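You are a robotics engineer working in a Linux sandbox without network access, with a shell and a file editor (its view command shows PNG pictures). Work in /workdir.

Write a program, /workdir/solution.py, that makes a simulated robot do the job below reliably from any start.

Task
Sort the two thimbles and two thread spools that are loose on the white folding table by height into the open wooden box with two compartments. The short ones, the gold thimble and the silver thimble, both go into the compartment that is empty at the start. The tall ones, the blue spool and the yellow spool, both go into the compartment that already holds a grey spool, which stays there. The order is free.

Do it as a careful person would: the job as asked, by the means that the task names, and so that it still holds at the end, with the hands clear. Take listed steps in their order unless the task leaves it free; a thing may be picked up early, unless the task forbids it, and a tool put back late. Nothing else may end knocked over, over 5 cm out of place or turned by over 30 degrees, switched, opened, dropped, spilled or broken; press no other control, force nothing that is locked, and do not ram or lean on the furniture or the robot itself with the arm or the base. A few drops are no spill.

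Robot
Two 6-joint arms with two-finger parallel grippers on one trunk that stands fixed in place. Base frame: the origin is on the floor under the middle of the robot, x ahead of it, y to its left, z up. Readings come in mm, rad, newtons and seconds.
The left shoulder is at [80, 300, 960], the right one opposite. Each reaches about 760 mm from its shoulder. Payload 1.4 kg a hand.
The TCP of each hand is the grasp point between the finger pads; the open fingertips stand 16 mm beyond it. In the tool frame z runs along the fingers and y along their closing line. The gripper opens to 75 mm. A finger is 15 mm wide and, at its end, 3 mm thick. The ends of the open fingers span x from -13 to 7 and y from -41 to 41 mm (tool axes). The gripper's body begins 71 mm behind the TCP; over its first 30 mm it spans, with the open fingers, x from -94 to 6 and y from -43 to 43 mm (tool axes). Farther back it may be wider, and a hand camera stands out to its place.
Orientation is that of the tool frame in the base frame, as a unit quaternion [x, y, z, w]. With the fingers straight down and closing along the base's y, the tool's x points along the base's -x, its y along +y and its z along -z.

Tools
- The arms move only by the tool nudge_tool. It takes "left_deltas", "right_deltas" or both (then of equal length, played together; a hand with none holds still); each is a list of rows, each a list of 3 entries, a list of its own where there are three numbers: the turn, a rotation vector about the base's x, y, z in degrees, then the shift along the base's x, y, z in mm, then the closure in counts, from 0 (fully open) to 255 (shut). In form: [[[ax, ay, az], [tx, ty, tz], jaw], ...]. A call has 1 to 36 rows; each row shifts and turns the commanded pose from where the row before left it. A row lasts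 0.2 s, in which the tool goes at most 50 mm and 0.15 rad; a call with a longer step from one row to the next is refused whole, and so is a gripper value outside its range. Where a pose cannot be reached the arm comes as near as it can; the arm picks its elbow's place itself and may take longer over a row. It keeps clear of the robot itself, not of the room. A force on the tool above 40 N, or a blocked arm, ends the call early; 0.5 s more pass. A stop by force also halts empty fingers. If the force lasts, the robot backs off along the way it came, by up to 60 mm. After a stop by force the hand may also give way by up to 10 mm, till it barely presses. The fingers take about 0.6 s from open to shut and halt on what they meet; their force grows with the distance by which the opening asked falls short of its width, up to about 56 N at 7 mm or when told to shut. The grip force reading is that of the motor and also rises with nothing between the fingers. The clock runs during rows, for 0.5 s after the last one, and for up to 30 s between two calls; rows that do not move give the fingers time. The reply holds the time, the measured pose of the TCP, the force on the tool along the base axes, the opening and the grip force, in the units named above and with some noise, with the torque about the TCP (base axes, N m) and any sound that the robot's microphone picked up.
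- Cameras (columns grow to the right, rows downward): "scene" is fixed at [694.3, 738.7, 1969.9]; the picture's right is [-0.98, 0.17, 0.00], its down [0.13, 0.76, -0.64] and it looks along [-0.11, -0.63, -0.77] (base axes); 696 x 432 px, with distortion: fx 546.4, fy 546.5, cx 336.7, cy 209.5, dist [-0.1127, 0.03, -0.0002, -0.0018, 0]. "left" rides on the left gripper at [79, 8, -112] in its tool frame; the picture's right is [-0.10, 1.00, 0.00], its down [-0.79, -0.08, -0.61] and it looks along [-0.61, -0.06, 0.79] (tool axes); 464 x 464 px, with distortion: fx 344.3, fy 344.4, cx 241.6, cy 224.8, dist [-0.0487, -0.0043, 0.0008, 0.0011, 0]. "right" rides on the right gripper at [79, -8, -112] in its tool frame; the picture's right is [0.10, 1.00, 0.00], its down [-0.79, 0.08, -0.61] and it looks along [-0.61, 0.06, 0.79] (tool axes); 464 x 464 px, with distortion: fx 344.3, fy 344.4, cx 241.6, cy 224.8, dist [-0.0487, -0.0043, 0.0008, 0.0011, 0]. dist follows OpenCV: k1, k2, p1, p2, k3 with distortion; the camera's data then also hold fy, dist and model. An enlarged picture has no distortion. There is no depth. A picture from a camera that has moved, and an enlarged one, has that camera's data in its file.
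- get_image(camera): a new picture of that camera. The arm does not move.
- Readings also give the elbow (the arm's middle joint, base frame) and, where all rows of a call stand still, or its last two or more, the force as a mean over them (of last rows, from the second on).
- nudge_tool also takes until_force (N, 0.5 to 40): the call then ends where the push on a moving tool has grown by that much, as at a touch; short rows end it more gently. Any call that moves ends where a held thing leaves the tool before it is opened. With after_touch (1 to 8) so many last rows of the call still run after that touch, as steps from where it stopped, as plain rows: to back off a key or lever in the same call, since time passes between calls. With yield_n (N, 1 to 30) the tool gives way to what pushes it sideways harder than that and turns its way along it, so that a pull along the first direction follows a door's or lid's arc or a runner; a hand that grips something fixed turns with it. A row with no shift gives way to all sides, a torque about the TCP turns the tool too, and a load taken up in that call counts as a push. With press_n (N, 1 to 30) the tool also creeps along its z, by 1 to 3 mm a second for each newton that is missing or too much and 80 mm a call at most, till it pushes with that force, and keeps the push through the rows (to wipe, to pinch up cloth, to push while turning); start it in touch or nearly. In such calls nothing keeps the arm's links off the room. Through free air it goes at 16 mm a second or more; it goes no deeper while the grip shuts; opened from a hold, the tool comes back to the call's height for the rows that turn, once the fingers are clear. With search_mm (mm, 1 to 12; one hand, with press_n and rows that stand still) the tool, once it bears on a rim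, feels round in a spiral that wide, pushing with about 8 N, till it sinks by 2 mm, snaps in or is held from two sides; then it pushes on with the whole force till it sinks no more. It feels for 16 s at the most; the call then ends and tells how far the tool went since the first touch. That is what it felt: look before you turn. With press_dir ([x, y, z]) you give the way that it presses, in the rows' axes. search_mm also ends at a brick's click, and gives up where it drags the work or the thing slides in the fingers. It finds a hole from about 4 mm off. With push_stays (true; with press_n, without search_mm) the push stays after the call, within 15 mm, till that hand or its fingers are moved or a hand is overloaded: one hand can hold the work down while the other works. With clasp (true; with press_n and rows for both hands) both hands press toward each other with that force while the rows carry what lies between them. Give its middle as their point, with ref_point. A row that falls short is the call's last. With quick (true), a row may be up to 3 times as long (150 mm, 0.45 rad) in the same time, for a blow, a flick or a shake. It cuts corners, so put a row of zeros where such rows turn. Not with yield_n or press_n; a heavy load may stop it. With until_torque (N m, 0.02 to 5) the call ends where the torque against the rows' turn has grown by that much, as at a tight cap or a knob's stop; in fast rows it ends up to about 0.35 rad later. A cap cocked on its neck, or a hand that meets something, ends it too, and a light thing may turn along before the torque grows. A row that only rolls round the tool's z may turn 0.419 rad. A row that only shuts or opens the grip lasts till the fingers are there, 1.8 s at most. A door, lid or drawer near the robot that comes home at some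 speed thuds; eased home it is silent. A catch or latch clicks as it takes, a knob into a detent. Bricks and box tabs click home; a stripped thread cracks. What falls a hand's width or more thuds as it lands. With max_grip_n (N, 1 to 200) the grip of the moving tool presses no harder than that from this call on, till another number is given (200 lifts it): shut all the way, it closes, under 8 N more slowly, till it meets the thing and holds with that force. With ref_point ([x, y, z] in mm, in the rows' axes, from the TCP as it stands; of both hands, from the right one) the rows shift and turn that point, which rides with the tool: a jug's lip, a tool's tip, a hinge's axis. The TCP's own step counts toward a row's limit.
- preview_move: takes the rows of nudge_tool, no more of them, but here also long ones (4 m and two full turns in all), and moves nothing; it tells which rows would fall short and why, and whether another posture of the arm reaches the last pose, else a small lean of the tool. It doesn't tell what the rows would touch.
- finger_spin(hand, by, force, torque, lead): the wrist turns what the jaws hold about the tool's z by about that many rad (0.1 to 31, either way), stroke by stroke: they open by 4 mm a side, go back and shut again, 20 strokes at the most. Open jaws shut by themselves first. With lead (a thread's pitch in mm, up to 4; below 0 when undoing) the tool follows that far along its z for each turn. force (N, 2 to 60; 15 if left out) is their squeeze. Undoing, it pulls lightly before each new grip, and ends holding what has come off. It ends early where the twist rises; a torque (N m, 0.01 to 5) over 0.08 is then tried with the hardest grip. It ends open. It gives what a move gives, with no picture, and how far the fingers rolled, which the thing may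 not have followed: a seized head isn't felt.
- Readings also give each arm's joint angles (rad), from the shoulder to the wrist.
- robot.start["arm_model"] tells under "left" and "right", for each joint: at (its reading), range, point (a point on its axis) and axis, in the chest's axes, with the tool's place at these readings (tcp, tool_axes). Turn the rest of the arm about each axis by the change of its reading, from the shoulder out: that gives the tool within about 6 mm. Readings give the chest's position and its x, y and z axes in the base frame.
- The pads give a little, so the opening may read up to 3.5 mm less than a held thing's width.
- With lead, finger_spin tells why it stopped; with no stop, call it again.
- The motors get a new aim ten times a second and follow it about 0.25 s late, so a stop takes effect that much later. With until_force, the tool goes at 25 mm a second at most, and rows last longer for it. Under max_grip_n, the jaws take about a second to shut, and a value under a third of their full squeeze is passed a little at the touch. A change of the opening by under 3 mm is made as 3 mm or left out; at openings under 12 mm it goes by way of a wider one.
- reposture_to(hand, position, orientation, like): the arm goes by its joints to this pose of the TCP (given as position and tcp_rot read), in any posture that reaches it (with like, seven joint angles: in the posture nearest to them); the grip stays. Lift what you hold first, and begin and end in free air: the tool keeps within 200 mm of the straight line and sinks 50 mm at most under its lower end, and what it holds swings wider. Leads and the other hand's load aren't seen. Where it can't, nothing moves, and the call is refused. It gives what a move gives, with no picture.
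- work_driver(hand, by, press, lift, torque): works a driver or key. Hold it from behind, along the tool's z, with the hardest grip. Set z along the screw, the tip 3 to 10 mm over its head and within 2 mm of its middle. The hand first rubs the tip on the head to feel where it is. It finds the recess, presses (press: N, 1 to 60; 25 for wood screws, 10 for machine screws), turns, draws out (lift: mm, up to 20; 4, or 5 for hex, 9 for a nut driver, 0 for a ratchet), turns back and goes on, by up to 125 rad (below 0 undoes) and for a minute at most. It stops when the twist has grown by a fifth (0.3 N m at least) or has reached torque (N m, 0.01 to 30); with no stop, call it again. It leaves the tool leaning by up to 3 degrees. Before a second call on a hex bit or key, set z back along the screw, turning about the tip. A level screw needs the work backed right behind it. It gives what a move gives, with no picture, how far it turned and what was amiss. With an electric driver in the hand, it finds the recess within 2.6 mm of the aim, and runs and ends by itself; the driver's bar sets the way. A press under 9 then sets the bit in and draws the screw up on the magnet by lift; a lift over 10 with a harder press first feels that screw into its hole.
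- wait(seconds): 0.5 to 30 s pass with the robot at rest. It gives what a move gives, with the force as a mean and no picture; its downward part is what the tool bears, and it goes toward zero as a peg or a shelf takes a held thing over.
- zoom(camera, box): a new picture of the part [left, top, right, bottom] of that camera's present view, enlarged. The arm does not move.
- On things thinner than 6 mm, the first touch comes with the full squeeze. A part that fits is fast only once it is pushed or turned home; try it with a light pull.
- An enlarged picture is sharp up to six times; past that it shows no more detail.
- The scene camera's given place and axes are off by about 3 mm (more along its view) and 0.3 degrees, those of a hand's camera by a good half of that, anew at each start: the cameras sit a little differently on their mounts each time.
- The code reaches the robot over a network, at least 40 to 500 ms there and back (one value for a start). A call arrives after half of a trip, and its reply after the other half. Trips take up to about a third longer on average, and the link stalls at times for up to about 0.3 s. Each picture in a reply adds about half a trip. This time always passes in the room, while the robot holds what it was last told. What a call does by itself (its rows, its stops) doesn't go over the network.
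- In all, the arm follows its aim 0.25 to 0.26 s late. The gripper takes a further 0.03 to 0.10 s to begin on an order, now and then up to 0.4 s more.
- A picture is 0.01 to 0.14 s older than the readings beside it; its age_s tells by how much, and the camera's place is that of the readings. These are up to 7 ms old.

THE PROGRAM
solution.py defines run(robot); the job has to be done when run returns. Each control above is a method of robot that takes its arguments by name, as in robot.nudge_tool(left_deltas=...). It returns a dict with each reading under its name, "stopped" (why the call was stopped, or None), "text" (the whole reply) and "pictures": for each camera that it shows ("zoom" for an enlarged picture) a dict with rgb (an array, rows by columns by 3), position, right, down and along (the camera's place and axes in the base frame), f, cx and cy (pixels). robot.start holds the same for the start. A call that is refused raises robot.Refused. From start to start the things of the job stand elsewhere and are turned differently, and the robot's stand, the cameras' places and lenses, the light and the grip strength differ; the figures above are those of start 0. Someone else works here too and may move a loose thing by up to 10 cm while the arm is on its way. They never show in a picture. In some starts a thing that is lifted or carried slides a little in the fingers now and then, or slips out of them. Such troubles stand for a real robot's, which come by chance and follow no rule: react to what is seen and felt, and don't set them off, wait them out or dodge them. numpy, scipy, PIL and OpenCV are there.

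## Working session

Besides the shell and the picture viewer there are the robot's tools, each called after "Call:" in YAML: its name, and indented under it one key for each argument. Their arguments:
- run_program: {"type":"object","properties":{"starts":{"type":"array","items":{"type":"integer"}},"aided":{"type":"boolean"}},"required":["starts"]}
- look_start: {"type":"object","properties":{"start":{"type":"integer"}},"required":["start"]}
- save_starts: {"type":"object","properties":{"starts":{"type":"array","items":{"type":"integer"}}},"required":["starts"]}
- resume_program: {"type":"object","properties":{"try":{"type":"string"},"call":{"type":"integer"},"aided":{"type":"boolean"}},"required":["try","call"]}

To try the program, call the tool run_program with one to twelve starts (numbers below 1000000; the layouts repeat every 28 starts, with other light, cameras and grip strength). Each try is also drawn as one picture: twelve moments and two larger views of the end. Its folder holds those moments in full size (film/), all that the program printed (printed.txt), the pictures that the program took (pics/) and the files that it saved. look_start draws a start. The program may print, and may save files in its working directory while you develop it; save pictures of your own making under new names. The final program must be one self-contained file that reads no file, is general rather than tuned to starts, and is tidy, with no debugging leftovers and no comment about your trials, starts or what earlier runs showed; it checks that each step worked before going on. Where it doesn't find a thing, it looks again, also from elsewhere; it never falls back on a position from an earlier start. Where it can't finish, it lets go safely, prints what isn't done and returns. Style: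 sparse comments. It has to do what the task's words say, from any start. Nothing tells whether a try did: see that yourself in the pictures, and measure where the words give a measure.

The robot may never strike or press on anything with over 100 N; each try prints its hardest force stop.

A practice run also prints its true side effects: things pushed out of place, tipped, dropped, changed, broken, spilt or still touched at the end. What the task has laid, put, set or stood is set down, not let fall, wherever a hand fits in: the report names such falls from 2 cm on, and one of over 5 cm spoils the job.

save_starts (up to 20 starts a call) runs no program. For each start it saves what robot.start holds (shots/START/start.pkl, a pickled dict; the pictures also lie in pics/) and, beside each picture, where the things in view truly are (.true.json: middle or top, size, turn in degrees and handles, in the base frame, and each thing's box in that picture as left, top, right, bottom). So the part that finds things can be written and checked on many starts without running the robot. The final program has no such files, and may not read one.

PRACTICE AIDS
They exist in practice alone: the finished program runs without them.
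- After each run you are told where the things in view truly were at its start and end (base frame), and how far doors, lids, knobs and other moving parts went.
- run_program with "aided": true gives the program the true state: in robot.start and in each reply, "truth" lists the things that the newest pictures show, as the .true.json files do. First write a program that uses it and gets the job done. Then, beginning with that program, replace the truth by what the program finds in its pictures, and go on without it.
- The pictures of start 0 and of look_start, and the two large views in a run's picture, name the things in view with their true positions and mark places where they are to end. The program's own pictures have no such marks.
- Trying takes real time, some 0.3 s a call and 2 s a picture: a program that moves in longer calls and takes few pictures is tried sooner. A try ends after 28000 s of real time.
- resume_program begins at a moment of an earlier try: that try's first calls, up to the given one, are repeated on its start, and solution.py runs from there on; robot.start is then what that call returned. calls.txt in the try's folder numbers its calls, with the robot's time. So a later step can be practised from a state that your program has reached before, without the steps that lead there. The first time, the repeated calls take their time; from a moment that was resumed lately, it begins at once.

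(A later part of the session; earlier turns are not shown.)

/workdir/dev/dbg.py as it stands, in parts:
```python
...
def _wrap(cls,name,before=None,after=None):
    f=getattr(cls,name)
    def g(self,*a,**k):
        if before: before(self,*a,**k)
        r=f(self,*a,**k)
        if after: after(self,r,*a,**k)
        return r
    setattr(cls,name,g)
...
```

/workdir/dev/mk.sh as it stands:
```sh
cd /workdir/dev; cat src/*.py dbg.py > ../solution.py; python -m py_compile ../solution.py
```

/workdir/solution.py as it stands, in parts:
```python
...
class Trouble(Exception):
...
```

Call:
run_program:
  starts: [104,135,164,222,251,281,311,340,377,409,441,467]

```text
start 104: the program ran to its end; ended at 315 s after 141 calls; force stops 0; side effects: none; picture: runs/020_start104/film.png
truly, at the start (base frame, mm): thimble middle [672.0, 358.0, 851.0], turned -31.0 degrees; mending box left half top [700.0, 202.0, 846.0], turned 90.0 degrees; thread spool middle [565.0, 72.0, 862.0], turned 138.0 degrees; thimble middle [538.0, 230.0, 851.0], turned -114.0 degrees; thread spool middle [580.0, -62.0, 862.0], turned 21.0 degrees; bandanna middle [635.0, 492.0, 841.0], its own corners [[743.0, 397.0, 841.0], [732.0, 594.0, 841.0], [534.0, 583.0, 841.0], [545.0, 386.0, 841.0]], 100% lying open; pillow slip middle [717.0, -320.0, 841.0], its own corners [[901.0, -459.0, 841.0], [903.0, -196.0, 841.0], [541.0, -187.0, 841.0], [538.0, -450.0, 843.0]], 100% lying open; mending box middle [700.0, 138.0, 882.0], turned -90.0 degrees; folding table odd sock drawer middle [685.0, -450.0, 734.0], slid to 0.0 (shut 0.0, open 320.0); thread spool middle [733.0, 97.0, 868.0], turned -93.0 degrees; folding table mending drawer middle [685.0, 50.0, 734.0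], slid to 0.0 (shut 0.0, open 320.0); folding table clothespin drawer middle [685.0, 550.0, 734.0], slid to 0.0 (shut 0.0, open 320.0); mending box left lid middle [785.0, 204.0, 1002.0], turned to 94.0 degrees (shut 0.0, open 94.0)
truly, at the end (base frame, mm): thimble middle [712.0, 197.0, 857.0], turned -42.0 degrees; mending box left half top [708.0, 203.0, 846.0], turned 90.0 degrees; thread spool middle [745.0, 51.0, 868.0], turned 124.0 degrees; thread spool middle [710.0, 70.0, 868.0], turned 57.0 degrees; bandanna middle [635.0, 492.0, 841.0], its own corners [[743.0, 397.0, 841.0], [732.0, 594.0, 841.0], [534.0, 583.0, 841.0], [545.0, 386.0, 841.0]], 100% lying open
truly, parts that move: folding table odd sock drawer slides from 0 (shut) to 320 (open) mm: 0 at the start, 0 to 0 on the way, 0 at the end; folding table mending drawer slides from 0 (shut) to 320 (open) mm: 0 at the start, 0 to 0 on the way, 0 at the end; folding table clothespin drawer slides from 0 (shut) to 320 (open) mm: 0 at the start, 0 to 0 on the way, 0 at the end; mending box left lid turns from 0 (shut) to 94 (open) degrees: 94 at the start, 94 to 94 on the way, 94 at the end; mending box right lid turns from 0 (shut) to 94 (open) degrees: 94 at the start, 94 to 94 on the way, 94 at the end

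start 135: the program ran to its end; ended at 325 s after 153 calls; force stops 0; side effects: none; picture: runs/020_start135/film.png
truly, at the start (base frame, mm): thimble middle [564.0, 222.0, 851.0], turned 177.0 degrees; mending box left half top [700.0, 109.0, 846.0], turned 90.0 degrees; thread spool middle [533.0, -108.0, 862.0], turned -13.0 degrees; mending box right half top [700.0, -19.0, 846.0], turned 90.0 degrees; thimble middle [505.0, 136.0, 851.0], turned 150.0 degrees; thread spool middle [631.0, -231.0, 862.0], turned -5.0 degrees; bandanna middle [635.0, 392.0, 841.0], its own corners [[743.0, 297.0, 841.0], [732.0, 494.0, 841.0], [534.0, 483.0, 841.0], [545.0, 286.0, 841.0]], 100% lying open; pillow slip middle [717.0, -420.0, 841.0], its own corners [[901.0, -559.0, 841.0], [903.0, -296.0, 841.0], [541.0, -287.0, 841.0], [538.0, -550.0, 843.0]], 100% lying open; folding table clothespin drawer middle [685.0, 450.0, 734.0], slid to 0.0 (shut 0.0, open 320.0); mending box middle [700.0, 45.0, 882.0], turned -90.0 degrees; folding table mending drawer middle [685.0, -50.0, 734.0], slid to 0.0 (shut 0.0, open 320.0); folding table odd sock drawer middle [685.0, -550.0, 734.0], slid to 0.0 (shut 0.0, open 320.0); washcloth middle [636.0, 632.0, 843.0], its own corners [[747.0, 518.0, 843.0], [752.0, 736.0, 843.0], [533.0, 742.0, 843.0], [527.0, 524.0, 844.0]], 100% lying open; mending box left lid middle [785.0, 111.0, 1002.0], turned to 94.0 degrees (shut 0.0, open 94.0); thread spool middle [733.0, 4.0, 868.0], turned -93.0 degrees
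truly, at the end (base frame, mm): thimble middle [707.0, 94.0, 857.0], turned -176.0 degrees; mending box left half top [701.0, 104.0, 846.0], turned 89.0 degrees; thread spool middle [706.0, -41.0, 868.0], turned -77.0 degrees; mending box right half top [699.0, -24.0, 846.0], turned 89.0 degrees; thimble middle [727.0, 94.0, 857.0], turned 153.0 degrees; thread spool middle [674.0, -9.0, 861.0], turned 86.0 degrees; bandanna middle [635.0, 392.0, 841.0], its own corners [[743.0, 297.0, 841.0], [732.0, 494.0, 841.0], [534.0, 483.0, 841.0], [545.0, 286.0, 841.0]], 100% lying open
truly, parts that move: folding table clothespin drawer slides from 0 (shut) to 320 (open) mm: 0 at the start, 0 to 0 on the way, 0 at the end; folding table mending drawer slides from 0 (shut) to 320 (open) mm: 0 at the start, 0 to 0 on the way, 0 at the end; folding table odd sock drawer slides from 0 (shut) to 320 (open) mm: 0 at the start, 0 to 0 on the way, 0 at the end; mending box left lid turns from 0 (shut) to 94 (open) degrees: 94 at the start, 93.9 to 94 on the way, 93.9 at the end; mending box right lid turns from 0 (shut) to 94 (open) degrees: 94 at the start, 93.9 to 94 on the way, 93.9 at the end

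start 164: the program ran to its end; ended at 311 s after 148 calls; force stops 0; side effects: none; picture: runs/020_start164/film.png
truly, at the start (base frame, mm): thimble middle [614.0, 231.0, 851.0], turned 48.0 degrees; thread spool middle [556.0, -114.0, 862.0], turned 159.0 degrees; thimble middle [575.0, 156.0, 851.0], turned -151.0 degrees; thread spool middle [602.0, -200.0, 862.0], turned -2.0 degrees; bandanna middle [685.0, 392.0, 841.0], its own corners [[793.0, 297.0, 841.0], [782.0, 494.0, 841.0], [584.0, 483.0, 841.0], [595.0, 286.0, 841.0]], 100% lying open; pillow slip middle [767.0, -420.0, 841.0], its own corners [[951.0, -559.0, 841.0], [953.0, -296.0, 841.0], [591.0, -287.0, 841.0], [588.0, -550.0, 843.0]], 100% lying open; folding table clothespin drawer middle [735.0, 450.0, 734.0], slid to 0.0 (shut 0.0, open 320.0); mending box middle [690.0, 0.0, 882.0], turned -90.0 degrees; thread spool middle [723.0, -41.0, 868.0], turned -93.0 degrees; washcloth middle [686.0, 632.0, 843.0], its own corners [[797.0, 518.0, 843.0], [802.0, 736.0, 843.0], [583.0, 742.0, 843.0], [577.0, 524.0, 844.0]], 100% lying open; folding table odd sock drawer middle [735.0, -550.0, 734.0], slid to 0.0 (shut 0.0, open 320.0); folding table mending drawer middle [735.0, -50.0, 734.0], slid to 0.0 (shut 0.0, open 320.0)
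truly, at the end (base frame, mm): thimble middle [710.0, 55.0, 857.0], turned 41.0 degrees; mending box left half top [686.0, 70.0, 846.0], turned 91.0 degrees; thread spool middle [668.0, -53.0, 868.0], turned 142.0 degrees; thimble middle [683.0, 58.0, 857.0], turned -77.0 degrees; thread spool middle [707.0, -72.0, 868.0], turned 3.0 degrees
truly, parts that move: folding table clothespin drawer slides from 0 (shut) to 320 (open) mm: 0 at the start, 0 to 0 on the way, 0 at the end; folding table odd sock drawer slides from 0 (shut) to 320 (open) mm: 0 at the start, 0 to 0 on the way, 0 at the end; folding table mending drawer slides from 0 (shut) to 320 (open) mm: 0 at the start, 0 to 0 on the way, 0 at the end; mending box left lid turns from 0 (shut) to 94 (open) degrees: 94 at the start, 94 to 94 on the way, 94 at the end; mending box right lid turns from 0 (shut) to 94 (open) degrees: 94 at the start, 94 to 94 on the way, 94 at the end
Trouble: the silver thimble is not where it was

start 222: the program ran to its end; ended at 220 s after 109 calls; force stops 0; side effects: none; picture: runs/020_start222/film.png
truly, at the start (base frame, mm): thimble middle [590.0, 288.0, 851.0], turned -80.0 degrees; mending box left half top [641.0, 114.0, 846.0], turned 90.0 degrees; thread spool middle [514.0, -51.0, 862.0], turned 6.0 degrees; mending box right half top [641.0, -14.0, 846.0], turned 90.0 degrees; thimble middle [529.0, 189.0, 851.0], turned 87.0 degrees; thread spool middle [577.0, -163.0, 862.0], turned -50.0 degrees; bandanna middle [635.0, 442.0, 841.0], its own corners [[743.0, 347.0, 841.0], [732.0, 544.0, 841.0], [534.0, 533.0, 841.0], [545.0, 336.0, 841.0]], 100% lying open; pillow slip middle [717.0, -370.0, 841.0], its own corners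 [[901.0, -509.0, 841.0], [903.0, -246.0, 841.0], [541.0, -237.0, 841.0], [538.0, -500.0, 843.0]], 100% lying open; mending box middle [641.0, 50.0, 882.0], turned -90.0 degrees; folding table clothespin drawer middle [685.0, 500.0, 734.0], slid to 0.0 (shut 0.0, open 320.0); folding table odd sock drawer middle [685.0, -500.0, 734.0], slid to 0.0 (shut 0.0, open 320.0); mending box left lid middle [726.0, 116.0, 1002.0], turned to 94.0 degrees (shut 0.0, open 94.0); thread spool middle [674.0, 9.0, 868.0], turned -93.0 degrees; folding table mending drawer middle [685.0, 0.0, 734.0], slid to 0.0 (shut 0.0, open 320.0); mending box right lid middle [726.0, -16.0, 1002.0], turned to 94.0 degrees (shut 0.0, open 94.0)
truly, at the end (base frame, mm): thimble middle [630.0, 100.0, 857.0], turned -79.0 degrees; mending box left half top [641.0, 114.0, 846.0], turned 90.0 degrees; thread spool middle [679.0, -46.0, 868.0], turned 5.0 degrees; mending box right half top [641.0, -14.0, 846.0], turned 90.0 degrees; thimble middle [663.0, 100.0, 857.0], turned 89.0 degrees; thread spool middle [617.0, -16.0, 868.0], turned -62.0 degrees; bandanna middle [635.0, 442.0, 841.0], its own corners [[743.0, 347.0, 841.0], [732.0, 544.0, 841.0], [534.0, 533.0, 841.0], [545.0, 336.0, 841.0]], 100% lying open
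truly, parts that move: folding table clothespin drawer slides from 0 (shut) to 320 (open) mm: 0 at the start, 0 to 0 on the way, 0 at the end; folding table odd sock drawer slides from 0 (shut) to 320 (open) mm: 0 at the start, 0 to 0 on the way, 0 at the end; mending box left lid turns from 0 (shut) to 94 (open) degrees: 94 at the start, 94 to 94 on the way, 94 at the end; folding table mending drawer slides from 0 (shut) to 320 (open) mm: 0 at the start, 0 to 0 on the way, 0 at the end; mending box right lid turns from 0 (shut) to 94 (open) degrees: 94 at the start, 94 to 94 on the way, 94 at the end
Trouble: the gold thimble is not where it was

start 251: the program ran to its end; ended at 185 s after 97 calls; force stops 0; side effects: none; picture: runs/020_start251/film.png
truly, at the start (base frame, mm): thimble middle [608.0, 325.0, 851.0], turned 59.0 degrees; thread spool middle [531.0, 59.0, 862.0], turned 24.0 degrees; thimble middle [542.0, 192.0, 851.0], turned 126.0 degrees; thread spool middle [588.0, -161.0, 862.0], turned -45.0 degrees; bandanna middle [635.0, 492.0, 841.0], its own corners [[743.0, 397.0, 841.0], [732.0, 594.0, 841.0], [534.0, 583.0, 841.0], [545.0, 386.0, 841.0]], 100% lying open; pillow slip middle [717.0, -320.0, 841.0], its own corners [[901.0, -459.0, 841.0], [903.0, -196.0, 841.0], [541.0, -187.0, 841.0], [538.0, -450.0, 843.0]], 100% lying open; mending box middle [662.0, 100.0, 882.0], turned -90.0 degrees; folding table odd sock drawer middle [685.0, -450.0, 734.0], slid to 0.0 (shut 0.0, open 320.0); thread spool middle [695.0, 59.0, 868.0], turned -93.0 degrees; mending box left lid middle [747.0, 166.0, 1002.0], turned to 94.0 degrees (shut 0.0, open 94.0); folding table mending drawer middle [685.0, 50.0, 734.0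], slid to 0.0 (shut 0.0, open 320.0); folding table clothespin drawer middle [685.0, 550.0, 734.0], slid to 0.0 (shut 0.0, open 320.0)
truly, at the end (base frame, mm): thimble middle [666.0, 170.0, 857.0], turned 60.0 degrees; thread spool middle [686.0, 13.0, 868.0], turned 34.0 degrees; mending box right half top [662.0, 36.0, 846.0], turned 90.0 degrees; thimble middle [684.0, 138.0, 857.0], turned 124.0 degrees; thread spool middle [652.0, 37.0, 868.0], turned -12.0 degrees; bandanna middle [635.0, 492.0, 841.0], its own corners [[743.0, 397.0, 841.0], [732.0, 594.0, 841.0], [534.0, 583.0, 841.0], [545.0, 386.0, 841.0]], 100% lying open
truly, parts that move: folding table odd sock drawer slides from 0 (shut) to 320 (open) mm: 0 at the start, 0 to 0 on the way, 0 at the end; mending box left lid turns from 0 (shut) to 94 (open) degrees: 94 at the start, 94 to 94 on the way, 94 at the end; folding table mending drawer slides from 0 (shut) to 320 (open) mm: 0 at the start, 0 to 0 on the way, 0 at the end; folding table clothespin drawer slides from 0 (shut) to 320 (open) mm: 0 at the start, 0 to 0 on the way, 0 at the end; mending box right lid turns from 0 (shut) to 94 (open) degrees: 94 at the start, 94 to 94 on the way, 94 at the end

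start 281: the program ran to its end; ended at 373 s after 166 calls; force stops 0; side effects: none; picture: runs/020_start281/film.png
truly, at the start (base frame, mm): thimble middle [627.0, 209.0, 851.0], turned 96.0 degrees; thread spool middle [577.0, -68.0, 862.0], turned -39.0 degrees; thimble middle [493.0, 138.0, 851.0], turned 97.0 degrees; thread spool middle [658.0, -117.0, 862.0], turned 38.0 degrees; bandanna middle [635.0, 392.0, 841.0], its own corners [[743.0, 297.0, 841.0], [732.0, 494.0, 841.0], [534.0, 483.0, 841.0], [545.0, 286.0, 841.0]], 100% lying open; pillow slip middle [717.0, -420.0, 841.0], its own corners [[901.0, -559.0, 841.0], [903.0, -296.0, 841.0], [541.0, -287.0, 841.0], [538.0, -550.0, 843.0]], 100% lying open; folding table clothespin drawer middle [685.0, 450.0, 734.0], slid to 0.0 (shut 0.0, open 320.0); mending box middle [700.0, 48.0, 882.0], turned -90.0 degrees; folding table mending drawer middle [685.0, -50.0, 734.0], slid to 0.0 (shut 0.0, open 320.0); folding table odd sock drawer middle [685.0, -550.0, 734.0], slid to 0.0 (shut 0.0, open 320.0); washcloth middle [636.0, 632.0, 843.0], its own corners [[747.0, 518.0, 843.0], [752.0, 736.0, 843.0], [533.0, 742.0, 843.0], [527.0, 524.0, 844.0]], 100% lying open; mending box left lid middle [785.0, 114.0, 1002.0], turned to 94.0 degrees (shut 0.0, open 94.0); thread spool middle [733.0, 7.0, 868.0], turned -93.0 degrees
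truly, at the end (base frame, mm): thimble middle [699.0, 106.0, 857.0], turned 158.0 degrees; thread spool middle [656.0, -18.0, 861.0], turned -80.0 degrees; thread spool middle [720.0, -36.0, 861.0], turned -76.0 degrees; bandanna middle [635.0, 392.0, 841.0], its own corners [[743.0, 297.0, 841.0], [732.0, 494.0, 841.0], [534.0, 483.0, 841.0], [545.0, 286.0, 841.0]], 100% lying open
truly, parts that move: folding table clothespin drawer slides from 0 (shut) to 320 (open) mm: 0 at the start, 0 to 0 on the way, 0 at the end; folding table mending drawer slides from 0 (shut) to 320 (open) mm: 0 at the start, 0 to 0 on the way, 0 at the end; folding table odd sock drawer slides from 0 (shut) to 320 (open) mm: 0 at the start, 0 to 0 on the way, 0 at the end; mending box left lid turns from 0 (shut) to 94 (open) degrees: 94 at the start, 93.8 to 94 on the way, 93.8 at the end; mending box right lid turns from 0 (shut) to 94 (open) degrees: 94 at the start, 93.8 to 94 on the way, 93.8 at the end

start 311: the program ran to its end; ended at 524 s after 229 calls; force stops 0; side effects: none; picture: runs/020_start311/film.png
truly, at the start (base frame, mm): thimble middle [638.0, 264.0, 851.0], turned 79.0 degrees; thread spool middle [575.0, -30.0, 862.0], turned 68.0 degrees; mending box right half top [767.0, -14.0, 846.0], turned 90.0 degrees; thimble middle [609.0, 82.0, 851.0], turned -91.0 degrees; thread spool middle [746.0, -136.0, 862.0], turned -147.0 degrees; bandanna middle [635.0, 442.0, 841.0], its own corners [[743.0, 347.0, 841.0], [732.0, 544.0, 841.0], [534.0, 533.0, 841.0], [545.0, 336.0, 841.0]], 100% lying open; pillow slip middle [717.0, -370.0, 841.0], its own corners [[901.0, -509.0, 841.0], [903.0, -246.0, 841.0], [541.0, -237.0,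 841.0], [538.0, -500.0, 843.0]], 100% lying open; folding table odd sock drawer middle [685.0, -500.0, 734.0], slid to 0.0 (shut 0.0, open 320.0); folding table clothespin drawer middle [685.0, 500.0, 734.0], slid to 0.0 (shut 0.0, open 320.0); folding table mending drawer middle [685.0, 0.0, 734.0], slid to 0.0 (shut 0.0, open 320.0); mending box middle [767.0, 50.0, 882.0], turned -90.0 degrees
truly, at the end (base frame, mm): thimble middle [750.0, 111.0, 854.0], turned 89.0 degrees; thread spool middle [781.0, -53.0, 868.0], turned 103.0 degrees; mending box right half top [754.0, -27.0, 846.0], turned 87.0 degrees; thimble middle [768.0, 88.0, 857.0], turned -51.0 degrees; thread spool middle [735.0, -34.0, 868.0], turned -148.0 degrees; bandanna middle [635.0, 442.0, 841.0], its own corners [[743.0, 347.0, 841.0], [732.0, 544.0, 841.0], [534.0, 533.0, 841.0], [545.0, 336.0, 841.0]], 100% lying open
truly, parts that move: folding table odd sock drawer slides from 0 (shut) to 320 (open) mm: 0 at the start, 0 to 0 on the way, 0 at the end; folding table clothespin drawer slides from 0 (shut) to 320 (open) mm: 0 at the start, 0 to 0 on the way, 0 at the end; folding table mending drawer slides from 0 (shut) to 320 (open) mm: 0 at the start, 0 to 0 on the way, 0 at the end; mending box left lid turns from 0 (shut) to 94 (open) degrees: 94 at the start, 93.3 to 94 on the way, 93.3 at the end; mending box right lid turns from 0 (shut) to 94 (open) degrees: 94 at the start, 93.3 to 94 on the way, 93.3 at the end; spray bottle trigger turns from 0 (shut) to 20 (open) degrees: -0 at the start, -0 to -0 on the way, -0 at the end
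Trouble: the gold thimble is not where it was
Trouble: the things left and the box are not both within reach

start 340: the program ran to its end; ended at 1703 s after 865 calls; force stops 0; side effects: none; picture: runs/020_start340/film.png
truly, at the start (base frame, mm): thimble middle [687.0, 237.0, 851.0], turned -15.0 degrees; mending box left half top [744.0, 114.0, 846.0], turned 90.0 degrees; thread spool middle [606.0, 7.0, 862.0], turned 148.0 degrees; mending box right half top [744.0, -14.0, 846.0], turned 90.0 degrees; thimble middle [636.0, 105.0, 851.0], turned -98.0 degrees; thread spool middle [727.0, -208.0, 862.0], turned 7.0 degrees; bandanna middle [635.0, 442.0, 841.0], its own corners [[743.0, 347.0, 841.0], [732.0, 544.0, 841.0], [534.0, 533.0, 841.0], [545.0, 336.0, 841.0]], 100% lying open; pillow slip middle [717.0, -370.0, 841.0], its own corners [[901.0, -509.0, 841.0], [903.0, -246.0, 841.0], [541.0, -237.0, 841.0], [538.0, -500.0, 843.0]], 100% lying open; folding table odd sock drawer middle [685.0, -500.0, 734.0], slid to 0.0 (shut 0.0, open 320.0); folding table clothespin drawer middle [685.0, 500.0, 734.0], slid to 0.0 (shut 0.0, open 320.0); mending box middle [744.0, 50.0, 882.0], turned -90.0 degrees; folding table mending drawer middle [685.0, 0.0, 734.0], slid to 0.0 (shut 0.0, open 320.0)
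truly, at the end (base frame, mm): thimble middle [729.0, 106.0, 857.0], turned -23.0 degrees; mending box left half top [737.0, 71.0, 846.0], turned 86.0 degrees; thread spool middle [755.0, -57.0, 868.0], turned 159.0 degrees; mending box right half top [729.0, -57.0, 846.0], turned 86.0 degrees; thimble middle [755.0, 78.0, 857.0], turned -150.0 degrees; thread spool middle [718.0, -19.0, 868.0], turned 1.0 degrees; bandanna middle [635.0, 442.0, 841.0], its own corners [[743.0, 347.0, 841.0], [732.0, 544.0, 841.0], [534.0, 533.0, 841.0], [545.0, 336.0, 841.0]], 100% lying open
truly, parts that move: folding table odd sock drawer slides from 0 (shut) to 320 (open) mm: 0 at the start, 0 to 0 on the way, 0 at the end; folding table clothespin drawer slides from 0 (shut) to 320 (open) mm: 0 at the start, 0 to 0 on the way, 0 at the end; folding table mending drawer slides from 0 (shut) to 320 (open) mm: 0 at the start, 0 to 0 on the way, 0 at the end; mending box left lid turns from 0 (shut) to 94 (open) degrees: 94 at the start, 90.7 to 94 on the way, 93.5 at the end; mending box right lid turns from 0 (shut) to 94 (open) degrees: 94 at the start, 91.3 to 94 on the way, 93.5 at the end; spray bottle trigger turns from 0 (shut) to 20 (open) degrees: -0 at the start, -0 to -0 on the way, -0 at the end
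Trouble: the silver thimble is not where it was
Trouble: the way is out of reach for the left arm

start 377: the program ran to its end; ended at 417 s after 186 calls; force stops 0; side effects: none; picture: runs/020_start377/film.png
truly, at the start (base frame, mm): thimble middle [761.0, 289.0, 851.0], turned 5.0 degrees; mending box left half top [777.0, 164.0, 846.0], turned 90.0 degrees; thread spool middle [625.0, 39.0, 862.0], turned 13.0 degrees; mending box right half top [777.0, 36.0, 846.0], turned 90.0 degrees; thread spool middle [685.0, -116.0, 862.0], turned 50.0 degrees; bandanna middle [635.0, 492.0, 841.0], its own corners [[743.0, 397.0, 841.0], [732.0, 594.0, 841.0], [534.0, 583.0, 841.0], [545.0, 386.0, 841.0]], 100% lying open; pillow slip middle [717.0, -320.0, 841.0], its own corners [[901.0, -459.0, 841.0], [903.0, -196.0, 841.0], [541.0, -187.0, 841.0], [538.0, -450.0, 843.0]], 100% lying open; folding table odd sock drawer middle [685.0, -450.0, 734.0], slid to 0.0 (shut 0.0, open 320.0); folding table clothespin drawer middle [685.0, 550.0, 734.0], slid to 0.0 (shut 0.0, open 320.0); folding table mending drawer middle [685.0, 50.0, 734.0], slid to 0.0 (shut 0.0, open 320.0); mending box middle [777.0, 100.0, 882.0], turned -90.0 degrees
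truly, at the end (base frame, mm): thimble middle [765.0, 140.0, 857.0], turned 4.0 degrees; mending box left half top [783.0, 152.0, 846.0], turned 86.0 degrees; thread spool middle [804.0, -21.0, 868.0], turned -33.0 degrees; mending box right half top [775.0, 24.0, 846.0], turned 86.0 degrees; thimble middle [803.0, 135.0, 857.0], turned -115.0 degrees; thread spool middle [779.0, 13.0, 868.0], turned 52.0 degrees; bandanna middle [635.0, 492.0, 841.0], its own corners [[743.0, 397.0, 841.0], [732.0, 594.0, 841.0], [534.0, 583.0, 841.0], [545.0, 386.0, 841.0]], 100% lying open
truly, parts that move: folding table odd sock drawer slides from 0 (shut) to 320 (open) mm: 0 at the start, 0 to 0 on the way, 0 at the end; folding table clothespin drawer slides from 0 (shut) to 320 (open) mm: 0 at the start, 0 to 0 on the way, 0 at the end; folding table mending drawer slides from 0 (shut) to 320 (open) mm: 0 at the start, 0 to 0 on the way, 0 at the end; mending box left lid turns from 0 (shut) to 94 (open) degrees: 94 at the start, 92.7 to 94 on the way, 92.9 at the end; mending box right lid turns from 0 (shut) to 94 (open) degrees: 94 at the start, 92.7 to 94 on the way, 94 at the end; spray bottle trigger turns from 0 (shut) to 20 (open) degrees: -0 at the start, -0 to -0 on the way, -0 at the end

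start 409: the program ran to its end; ended at 485 s after 188 calls; force stops 0; side effects: none; picture: runs/020_start409/film.png
truly, at the start (base frame, mm): thimble middle [730.0, 336.0, 851.0], turned -37.0 degrees; thread spool middle [570.0, 83.0, 862.0], turned -50.0 degrees; thimble middle [591.0, 218.0, 851.0], turned -15.0 degrees; thread spool middle [715.0, -57.0, 862.0], turned -179.0 degrees; bandanna middle [685.0, 492.0, 841.0], its own corners [[793.0, 397.0, 841.0], [782.0, 594.0, 841.0], [584.0, 583.0, 841.0], [595.0, 386.0, 841.0]], 100% lying open; pillow slip middle [767.0, -320.0, 841.0], its own corners [[951.0, -459.0, 841.0], [953.0, -196.0, 841.0], [591.0, -187.0, 841.0], [588.0, -450.0, 843.0]], 100% lying open; mending box middle [750.0, 150.0, 882.0], turned -90.0 degrees; folding table odd sock drawer middle [735.0, -450.0, 734.0], slid to 0.0 (shut 0.0, open 320.0); thread spool middle [783.0, 109.0, 868.0], turned -93.0 degrees; folding table mending drawer middle [735.0, 50.0, 734.0], slid to 0.0 (shut 0.0, open 320.0)
truly, at the end (base frame, mm): thimble middle [769.0, 212.0, 857.0], turned -22.0 degrees; thread spool middle [760.0, 46.0, 868.0], turned -24.0 degrees; thimble middle [775.0, 177.0, 857.0], turned -31.0 degrees; thread spool middle [716.0, 63.0, 868.0], turned 146.0 degrees
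truly, parts that move: folding table odd sock drawer slides from 0 (shut) to 320 (open) mm: 0 at the start, 0 to 0 on the way, 0 at the end; folding table mending drawer slides from 0 (shut) to 320 (open) mm: 0 at the start, 0 to 0 on the way, 0 at the end; mending box left lid turns from 0 (shut) to 94 (open) degrees: 94 at the start, 93.6 to 94 on the way, 93.8 at the end; mending box right lid turns from 0 (shut) to 94 (open) degrees: 94 at the start, 93.6 to 94 on the way, 93.8 at the end; folding table clothespin drawer slides from 0 (shut) to 320 (open) mm: 0 at the start, 0 to 0 on the way, 0 at the end; spray bottle trigger turns from 0 (shut) to 20 (open) degrees: -0 at the start, -0 to -0 on the way, -0 at the end
Trouble: the blue spool is not where it was

start 441: the program ran to its end; ended at 288 s after 137 calls; force stops 0; side effects: none; picture: runs/020_start441/film.png
truly, at the start (base frame, mm): thimble middle [709.0, 370.0, 851.0], turned -132.0 degrees; thread spool middle [506.0, 30.0, 862.0], turned -93.0 degrees; thimble middle [555.0, 238.0, 851.0], turned 141.0 degrees; thread spool middle [657.0, -81.0, 862.0], turned 61.0 degrees; pillow slip middle [717.0, -320.0, 841.0], its own corners [[901.0, -459.0, 841.0], [903.0, -196.0, 841.0], [541.0, -187.0, 841.0], [538.0, -450.0, 843.0]], 100% lying open; folding table odd sock drawer middle [685.0, -450.0, 734.0], slid to 0.0 (shut 0.0, open 320.0); bandanna middle [635.0, 492.0, 841.0], its own corners [[743.0, 397.0, 841.0], [732.0, 594.0, 841.0], [534.0, 583.0, 841.0], [545.0, 386.0, 841.0]], 100% lying open; washcloth middle [636.0, 732.0, 843.0], its own corners [[747.0, 618.0, 843.0], [752.0, 836.0, 843.0], [533.0, 842.0, 843.0], [527.0, 624.0, 844.0]], 100%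 lying open; folding table clothespin drawer middle [685.0, 550.0, 734.0], slid to 0.0 (shut 0.0, open 320.0)
truly, at the end (base frame, mm): thread spool middle [784.0, 8.0, 868.0], turned -93.0 degrees; thimble middle [760.0, 146.0, 857.0], turned 127.0 degrees; thread spool middle [732.0, 39.0, 868.0], turned 83.0 degrees; bandanna middle [635.0, 492.0, 841.0], its own corners [[743.0, 397.0, 841.0], [732.0, 594.0, 841.0], [534.0, 583.0, 841.0], [545.0, 386.0, 841.0]], 100% lying open
truly, parts that move: folding table odd sock drawer slides from 0 (shut) to 320 (open) mm: 0 at the start, 0 to 0 on the way, 0 at the end; folding table clothespin drawer slides from 0 (shut) to 320 (open) mm: 0 at the start, 0 to 0 on the way, 0 at the end; mending box left lid turns from 0 (shut) to 94 (open) degrees: 94 at the start, 93.9 to 94 on the way, 94 at the end; mending box right lid turns from 0 (shut) to 94 (open) degrees: 94 at the start, 93.9 to 94 on the way, 94 at the end; folding table mending drawer slides from 0 (shut) to 320 (open) mm: 0 at the start, 0 to 0 on the way, 0 at the end; spray bottle trigger turns from 0 (shut) to 20 (open) degrees: -0 at the start, -0 to -0 on the way, -0 at the end

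start 467: the program ran to its end; ended at 261 s after 123 calls; force stops 0; side effects: none; picture: runs/020_start467/film.png
truly, at the start (base frame, mm): thimble middle [534.0, 212.0, 851.0], turned -68.0 degrees; thread spool middle [510.0, -184.0, 862.0], turned 41.0 degrees; thimble middle [516.0, 74.0, 851.0], turned -108.0 degrees; thread spool middle [577.0, -212.0, 862.0], turned -151.0 degrees; bandanna middle [635.0, 392.0, 841.0], its own corners [[743.0, 297.0, 841.0], [732.0, 494.0, 841.0], [534.0, 483.0, 841.0], [545.0, 286.0, 841.0]], 100% lying open; pillow slip middle [717.0, -420.0, 841.0], its own corners [[901.0, -559.0, 841.0], [903.0, -296.0, 841.0], [541.0, -287.0, 841.0], [538.0, -550.0, 843.0]], 100% lying open; folding table clothespin drawer middle [685.0, 450.0, 734.0], slid to 0.0 (shut 0.0, open 320.0); thread spool middle [675.0, -41.0, 868.0], turned -93.0 degrees; mending box middle [642.0, 0.0, 882.0], turned -90.0 degrees; folding table mending drawer middle [685.0, -50.0, 734.0], slid to 0.0 (shut 0.0, open 320.0); washcloth middle [636.0, 632.0, 843.0], its own corners [[747.0, 518.0, 843.0], [752.0, 736.0, 843.0], [533.0, 742.0, 843.0], [527.0, 524.0, 844.0]], 100% lying open; folding table odd sock drawer middle [685.0, -550.0, 734.0], slid to 0.0 (shut 0.0, open 320.0); mending box right lid middle [727.0, -66.0, 1002.0], turned to 94.0 degrees (shut 0.0, open 94.0); mending box left lid middle [727.0, 66.0, 1002.0], turned to 94.0 degrees (shut 0.0, open 94.0)
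truly, at the end (base frame, mm): thimble middle [623.0, 55.0, 857.0], turned -53.0 degrees; mending box left half top [636.0, 50.0, 846.0], turned 92.0 degrees; thread spool middle [668.0, -96.0, 868.0], turned 15.0 degrees; thimble middle [658.0, 35.0, 857.0], turned -103.0 degrees; thread spool middle [633.0, -71.0, 868.0], turned -155.0 degrees; bandanna middle [635.0, 392.0, 841.0], its own corners [[743.0, 297.0, 841.0], [732.0, 494.0, 841.0], [534.0, 483.0, 841.0], [545.0, 286.0, 841.0]], 100% lying open
truly, parts that move: folding table clothespin drawer slides from 0 (shut) to 320 (open) mm: 0 at the start, 0 to 0 on the way, 0 at the end; folding table mending drawer slides from 0 (shut) to 320 (open) mm: 0 at the start, 0 to 0 on the way, 0 at the end; folding table odd sock drawer slides from 0 (shut) to 320 (open) mm: 0 at the start, 0 to 0 on the way, 0 at the end; mending box right lid turns from 0 (shut) to 94 (open) degrees: 94 at the start, 93 to 94 on the way, 93 at the end; mending box left lid turns from 0 (shut) to 94 (open) degrees: 94 at the start, 93 to 94 on the way, 93 at the end
```

View /workdir/runs/020_start340/film.png

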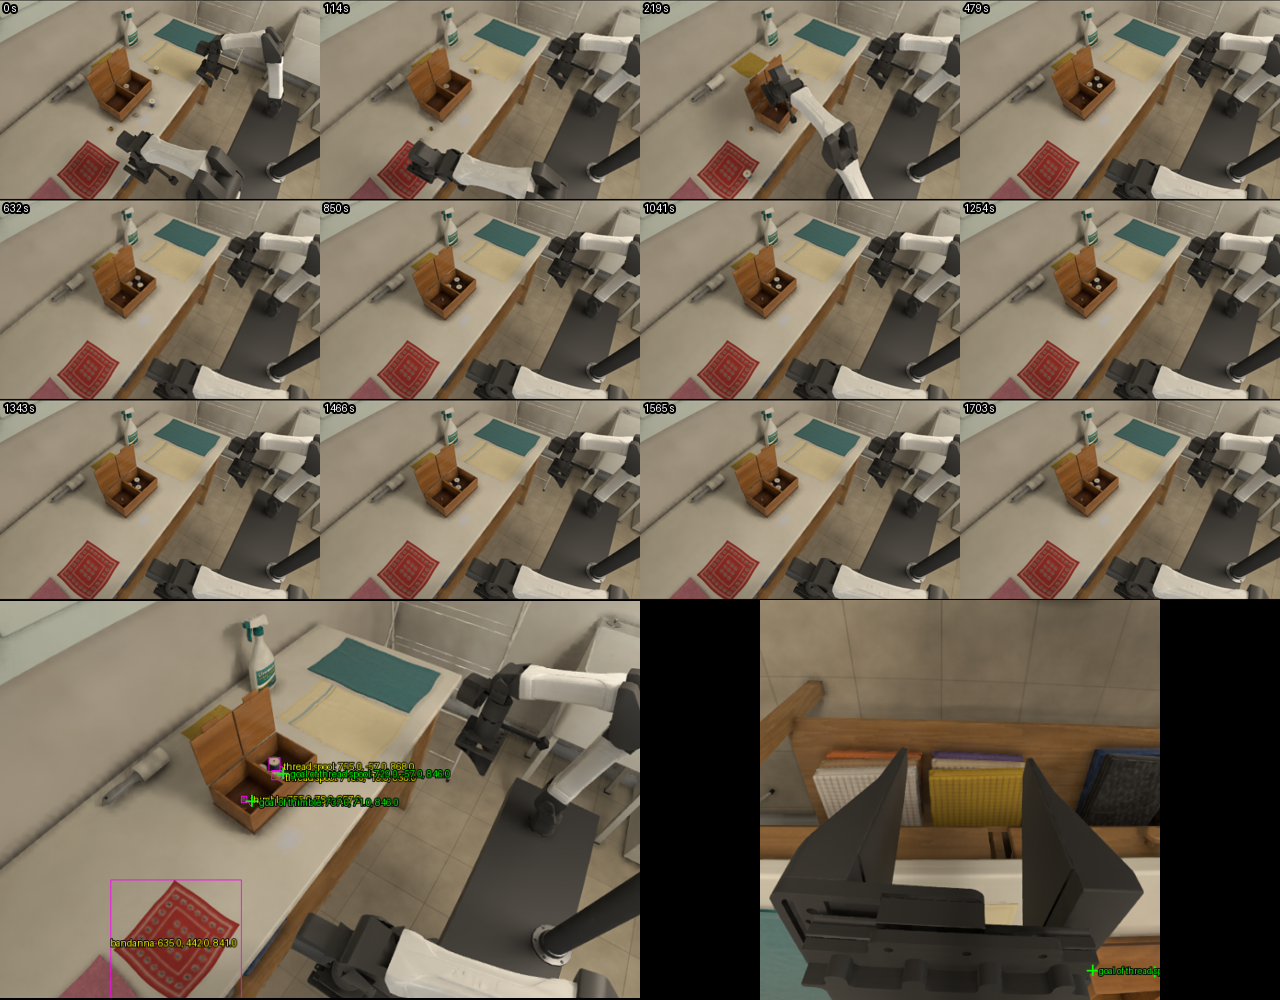

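```bash
cd /workdir/dev; cp ../solution.py sol_020.py; sh mk.sh; ls ../runs/020_start340/pics/*.png | wc -l; ls ../runs/020_start281/pics/*.png | xargs -n1 basename | tr '\n' ' '
```

```text
166
000_left.png 000_right.png 000_scene.png 003_scene.png 007_left.png 009_left.png 013_right.png 016_right.png 018_zoom.png 019_zoom.png 021_zoom.png 022_scene.png 025_right.png 031_left.png 033_left.png 050_left.png 064_scene.png 065_zoom.png 068_left.png 071_left.png 077_left.png 087_left.png 091_left.png 093_left.png 099_left.png 111_left.png 114_left.png 116_left.png 121_right.png 123_right.png 129_right.png 130_zoom.png 139_right.png 144_left.png 156_scene.png 157_zoom.png 160_left.png 162_left.png 168_left.png 169_zoom.png 179_left.png 181_left.png 183_left.png 188_left.png 199_scene.png 200_zoom.png 
```

```bash
cd /workdir/dev; cat >> ../solution.py <<'E'
_H=[0]
def _lim(s,goal):
    _H[0]+=1
    if _H[0]>7: raise Trouble('limit')
_wrap(Job,'haul',_lim)
E
python -m py_compile ../solution.py
```

```text
(no output)
```

Call:
run_program:
  starts: [340,281,135]
  aided: true

```text
start 340: the program ran to its end; ended at 433 s after 184 calls; force stops 0; side effects: none; picture: runs/021_start340/film.png
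truly, at the start (base frame, mm): thimble middle [687.0, 237.0, 851.0], turned -15.0 degrees; mending box left half top [744.0, 114.0, 846.0], turned 90.0 degrees; thread spool middle [606.0, 7.0, 862.0], turned 148.0 degrees; mending box right half top [744.0, -14.0, 846.0], turned 90.0 degrees; thimble middle [636.0, 105.0, 851.0], turned -98.0 degrees; thread spool middle [727.0, -208.0, 862.0], turned 7.0 degrees; bandanna middle [635.0, 442.0, 841.0], its own corners [[743.0, 347.0, 841.0], [732.0, 544.0, 841.0], [534.0, 533.0, 841.0], [545.0, 336.0, 841.0]], 100% lying open; pillow slip middle [717.0, -370.0, 841.0], its own corners [[901.0, -509.0, 841.0], [903.0, -246.0, 841.0], [541.0, -237.0, 841.0], [538.0, -500.0, 843.0]], 100% lying open; folding table odd sock drawer middle [685.0, -500.0, 734.0], slid to 0.0 (shut 0.0, open 320.0); folding table clothespin drawer middle [685.0, 500.0, 734.0], slid to 0.0 (shut 0.0, open 320.0); mending box middle [744.0, 50.0, 882.0], turned -90.0 degrees; folding table mending drawer middle [685.0, 0.0, 734.0], slid to 0.0 (shut 0.0, open 320.0)
truly, at the end (base frame, mm): thimble middle [728.0, 88.0, 854.0], turned -108.0 degrees; mending box left half top [751.0, 96.0, 846.0], turned 87.0 degrees; thread spool middle [767.0, -60.0, 868.0], turned 157.0 degrees; mending box right half top [745.0, -32.0, 846.0], turned 87.0 degrees; thimble middle [760.0, 61.0, 857.0], turned -127.0 degrees; thread spool middle [736.0, -41.0, 868.0], turned 1.0 degrees; bandanna middle [635.0, 442.0, 841.0], its own corners [[743.0, 347.0, 841.0], [732.0, 544.0, 841.0], [534.0, 533.0, 841.0], [545.0, 337.0, 841.0]], 100% lying open
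truly, parts that move: folding table odd sock drawer slides from 0 (shut) to 320 (open) mm: 0 at the start, 0 to 0 on the way, 0 at the end; folding table clothespin drawer slides from 0 (shut) to 320 (open) mm: 0 at the start, 0 to 0 on the way, 0 at the end; folding table mending drawer slides from 0 (shut) to 320 (open) mm: 0 at the start, 0 to 0 on the way, 0 at the end; mending box left lid turns from 0 (shut) to 94 (open) degrees: 94 at the start, 93.7 to 94 on the way, 93.7 at the end; mending box right lid turns from 0 (shut) to 94 (open) degrees: 94 at the start, 93.7 to 94 on the way, 93.7 at the end; spray bottle trigger turns from 0 (shut) to 20 (open) degrees: -0 at the start, -0 to -0 on the way, -0 at the end

start 281: the program ran to its end; ended at 325 s after 149 calls; force stops 0; side effects: none; picture: runs/021_start281/film.png
truly, at the start (base frame, mm): thimble middle [627.0, 209.0, 851.0], turned 96.0 degrees; thread spool middle [577.0, -68.0, 862.0], turned -39.0 degrees; thimble middle [493.0, 138.0, 851.0], turned 97.0 degrees; thread spool middle [658.0, -117.0, 862.0], turned 38.0 degrees; bandanna middle [635.0, 392.0, 841.0], its own corners [[743.0, 297.0, 841.0], [732.0, 494.0, 841.0], [534.0, 483.0, 841.0], [545.0, 286.0, 841.0]], 100% lying open; pillow slip middle [717.0, -420.0, 841.0], its own corners [[901.0, -559.0, 841.0], [903.0, -296.0, 841.0], [541.0, -287.0, 841.0], [538.0, -550.0, 843.0]], 100% lying open; folding table clothespin drawer middle [685.0, 450.0, 734.0], slid to 0.0 (shut 0.0, open 320.0); mending box middle [700.0, 48.0, 882.0], turned -90.0 degrees; folding table mending drawer middle [685.0, -50.0, 734.0], slid to 0.0 (shut 0.0, open 320.0); folding table odd sock drawer middle [685.0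, -550.0, 734.0], slid to 0.0 (shut 0.0, open 320.0); washcloth middle [636.0, 632.0, 843.0], its own corners [[747.0, 518.0, 843.0], [752.0, 736.0, 843.0], [533.0, 742.0, 843.0], [527.0, 524.0, 844.0]], 100% lying open; mending box left lid middle [785.0, 114.0, 1002.0], turned to 94.0 degrees (shut 0.0, open 94.0); thread spool middle [733.0, 7.0, 868.0], turned -93.0 degrees
truly, at the end (base frame, mm): thread spool middle [738.0, -60.0, 861.0], turned -109.0 degrees; thimble middle [722.0, 118.0, 857.0], turned 110.0 degrees; thread spool middle [701.0, -17.0, 868.0], turned -1.0 degrees; bandanna middle [635.0, 392.0, 841.0], its own corners [[743.0, 297.0, 841.0], [732.0, 494.0, 841.0], [534.0, 483.0, 841.0], [545.0, 286.0, 841.0]], 100% lying open
truly, parts that move: folding table clothespin drawer slides from 0 (shut) to 320 (open) mm: 0 at the start, 0 to 0 on the way, 0 at the end; folding table mending drawer slides from 0 (shut) to 320 (open) mm: 0 at the start, 0 to 0 on the way, 0 at the end; folding table odd sock drawer slides from 0 (shut) to 320 (open) mm: 0 at the start, 0 to 0 on the way, 0 at the end; mending box left lid turns from 0 (shut) to 94 (open) degrees: 94 at the start, 93.7 to 94 on the way, 93.7 at the end; mending box right lid turns from 0 (shut) to 94 (open) degrees: 94 at the start, 93.7 to 94 on the way, 93.7 at the end

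start 135: the program ran to its end; ended at 320 s after 149 calls; force stops 0; side effects: none; picture: runs/021_start135/film.png
truly, at the start (base frame, mm): thimble middle [564.0, 222.0, 851.0], turned 177.0 degrees; mending box left half top [700.0, 109.0, 846.0], turned 90.0 degrees; thread spool middle [533.0, -108.0, 862.0], turned -13.0 degrees; mending box right half top [700.0, -19.0, 846.0], turned 90.0 degrees; thimble middle [505.0, 136.0, 851.0], turned 150.0 degrees; thread spool middle [631.0, -231.0, 862.0], turned -5.0 degrees; bandanna middle [635.0, 392.0, 841.0], its own corners [[743.0, 297.0, 841.0], [732.0, 494.0, 841.0], [534.0, 483.0, 841.0], [545.0, 286.0, 841.0]], 100% lying open; pillow slip middle [717.0, -420.0, 841.0], its own corners [[901.0, -559.0, 841.0], [903.0, -296.0, 841.0], [541.0, -287.0, 841.0], [538.0, -550.0, 843.0]], 100% lying open; folding table clothespin drawer middle [685.0, 450.0, 734.0], slid to 0.0 (shut 0.0, open 320.0); mending box middle [700.0, 45.0, 882.0], turned -90.0 degrees; folding table mending drawer middle [685.0, -50.0, 734.0], slid to 0.0 (shut 0.0, open 320.0); folding table odd sock drawer middle [685.0, -550.0, 734.0], slid to 0.0 (shut 0.0, open 320.0); washcloth middle [636.0, 632.0, 843.0], its own corners [[747.0, 518.0, 843.0], [752.0, 736.0, 843.0], [533.0, 742.0, 843.0], [527.0, 524.0, 844.0]], 100% lying open; mending box left lid middle [785.0, 111.0, 1002.0], turned to 94.0 degrees (shut 0.0, open 94.0); thread spool middle [733.0, 4.0, 868.0], turned -93.0 degrees
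truly, at the end (base frame, mm): thimble middle [709.0, 90.0, 857.0], turned -178.0 degrees; mending box left half top [703.0, 102.0, 846.0], turned 89.0 degrees; thread spool middle [710.0, -40.0, 868.0], turned -37.0 degrees; mending box right half top [701.0, -26.0, 846.0], turned 89.0 degrees; thimble middle [730.0, 93.0, 857.0], turned 149.0 degrees; thread spool middle [680.0, -33.0, 868.0], turned 0.0 degrees; bandanna middle [635.0, 392.0, 841.0], its own corners [[743.0, 297.0, 841.0], [732.0, 494.0, 841.0], [534.0, 483.0, 841.0], [545.0, 286.0, 841.0]], 100% lying open
truly, parts that move: folding table clothespin drawer slides from 0 (shut) to 320 (open) mm: 0 at the start, 0 to 0 on the way, 0 at the end; folding table mending drawer slides from 0 (shut) to 320 (open) mm: 0 at the start, 0 to 0 on the way, 0 at the end; folding table odd sock drawer slides from 0 (shut) to 320 (open) mm: 0 at the start, 0 to 0 on the way, 0 at the end; mending box left lid turns from 0 (shut) to 94 (open) degrees: 94 at the start, 93.7 to 94 on the way, 93.7 at the end; mending box right lid turns from 0 (shut) to 94 (open) degrees: 94 at the start, 93.7 to 94 on the way, 93.7 at the end; spray bottle trigger turns from 0 (shut) to 20 (open) degrees: -0 at the start, -0 to -0 on the way, -0 at the end
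Trouble: the silver thimble is not where it was
```

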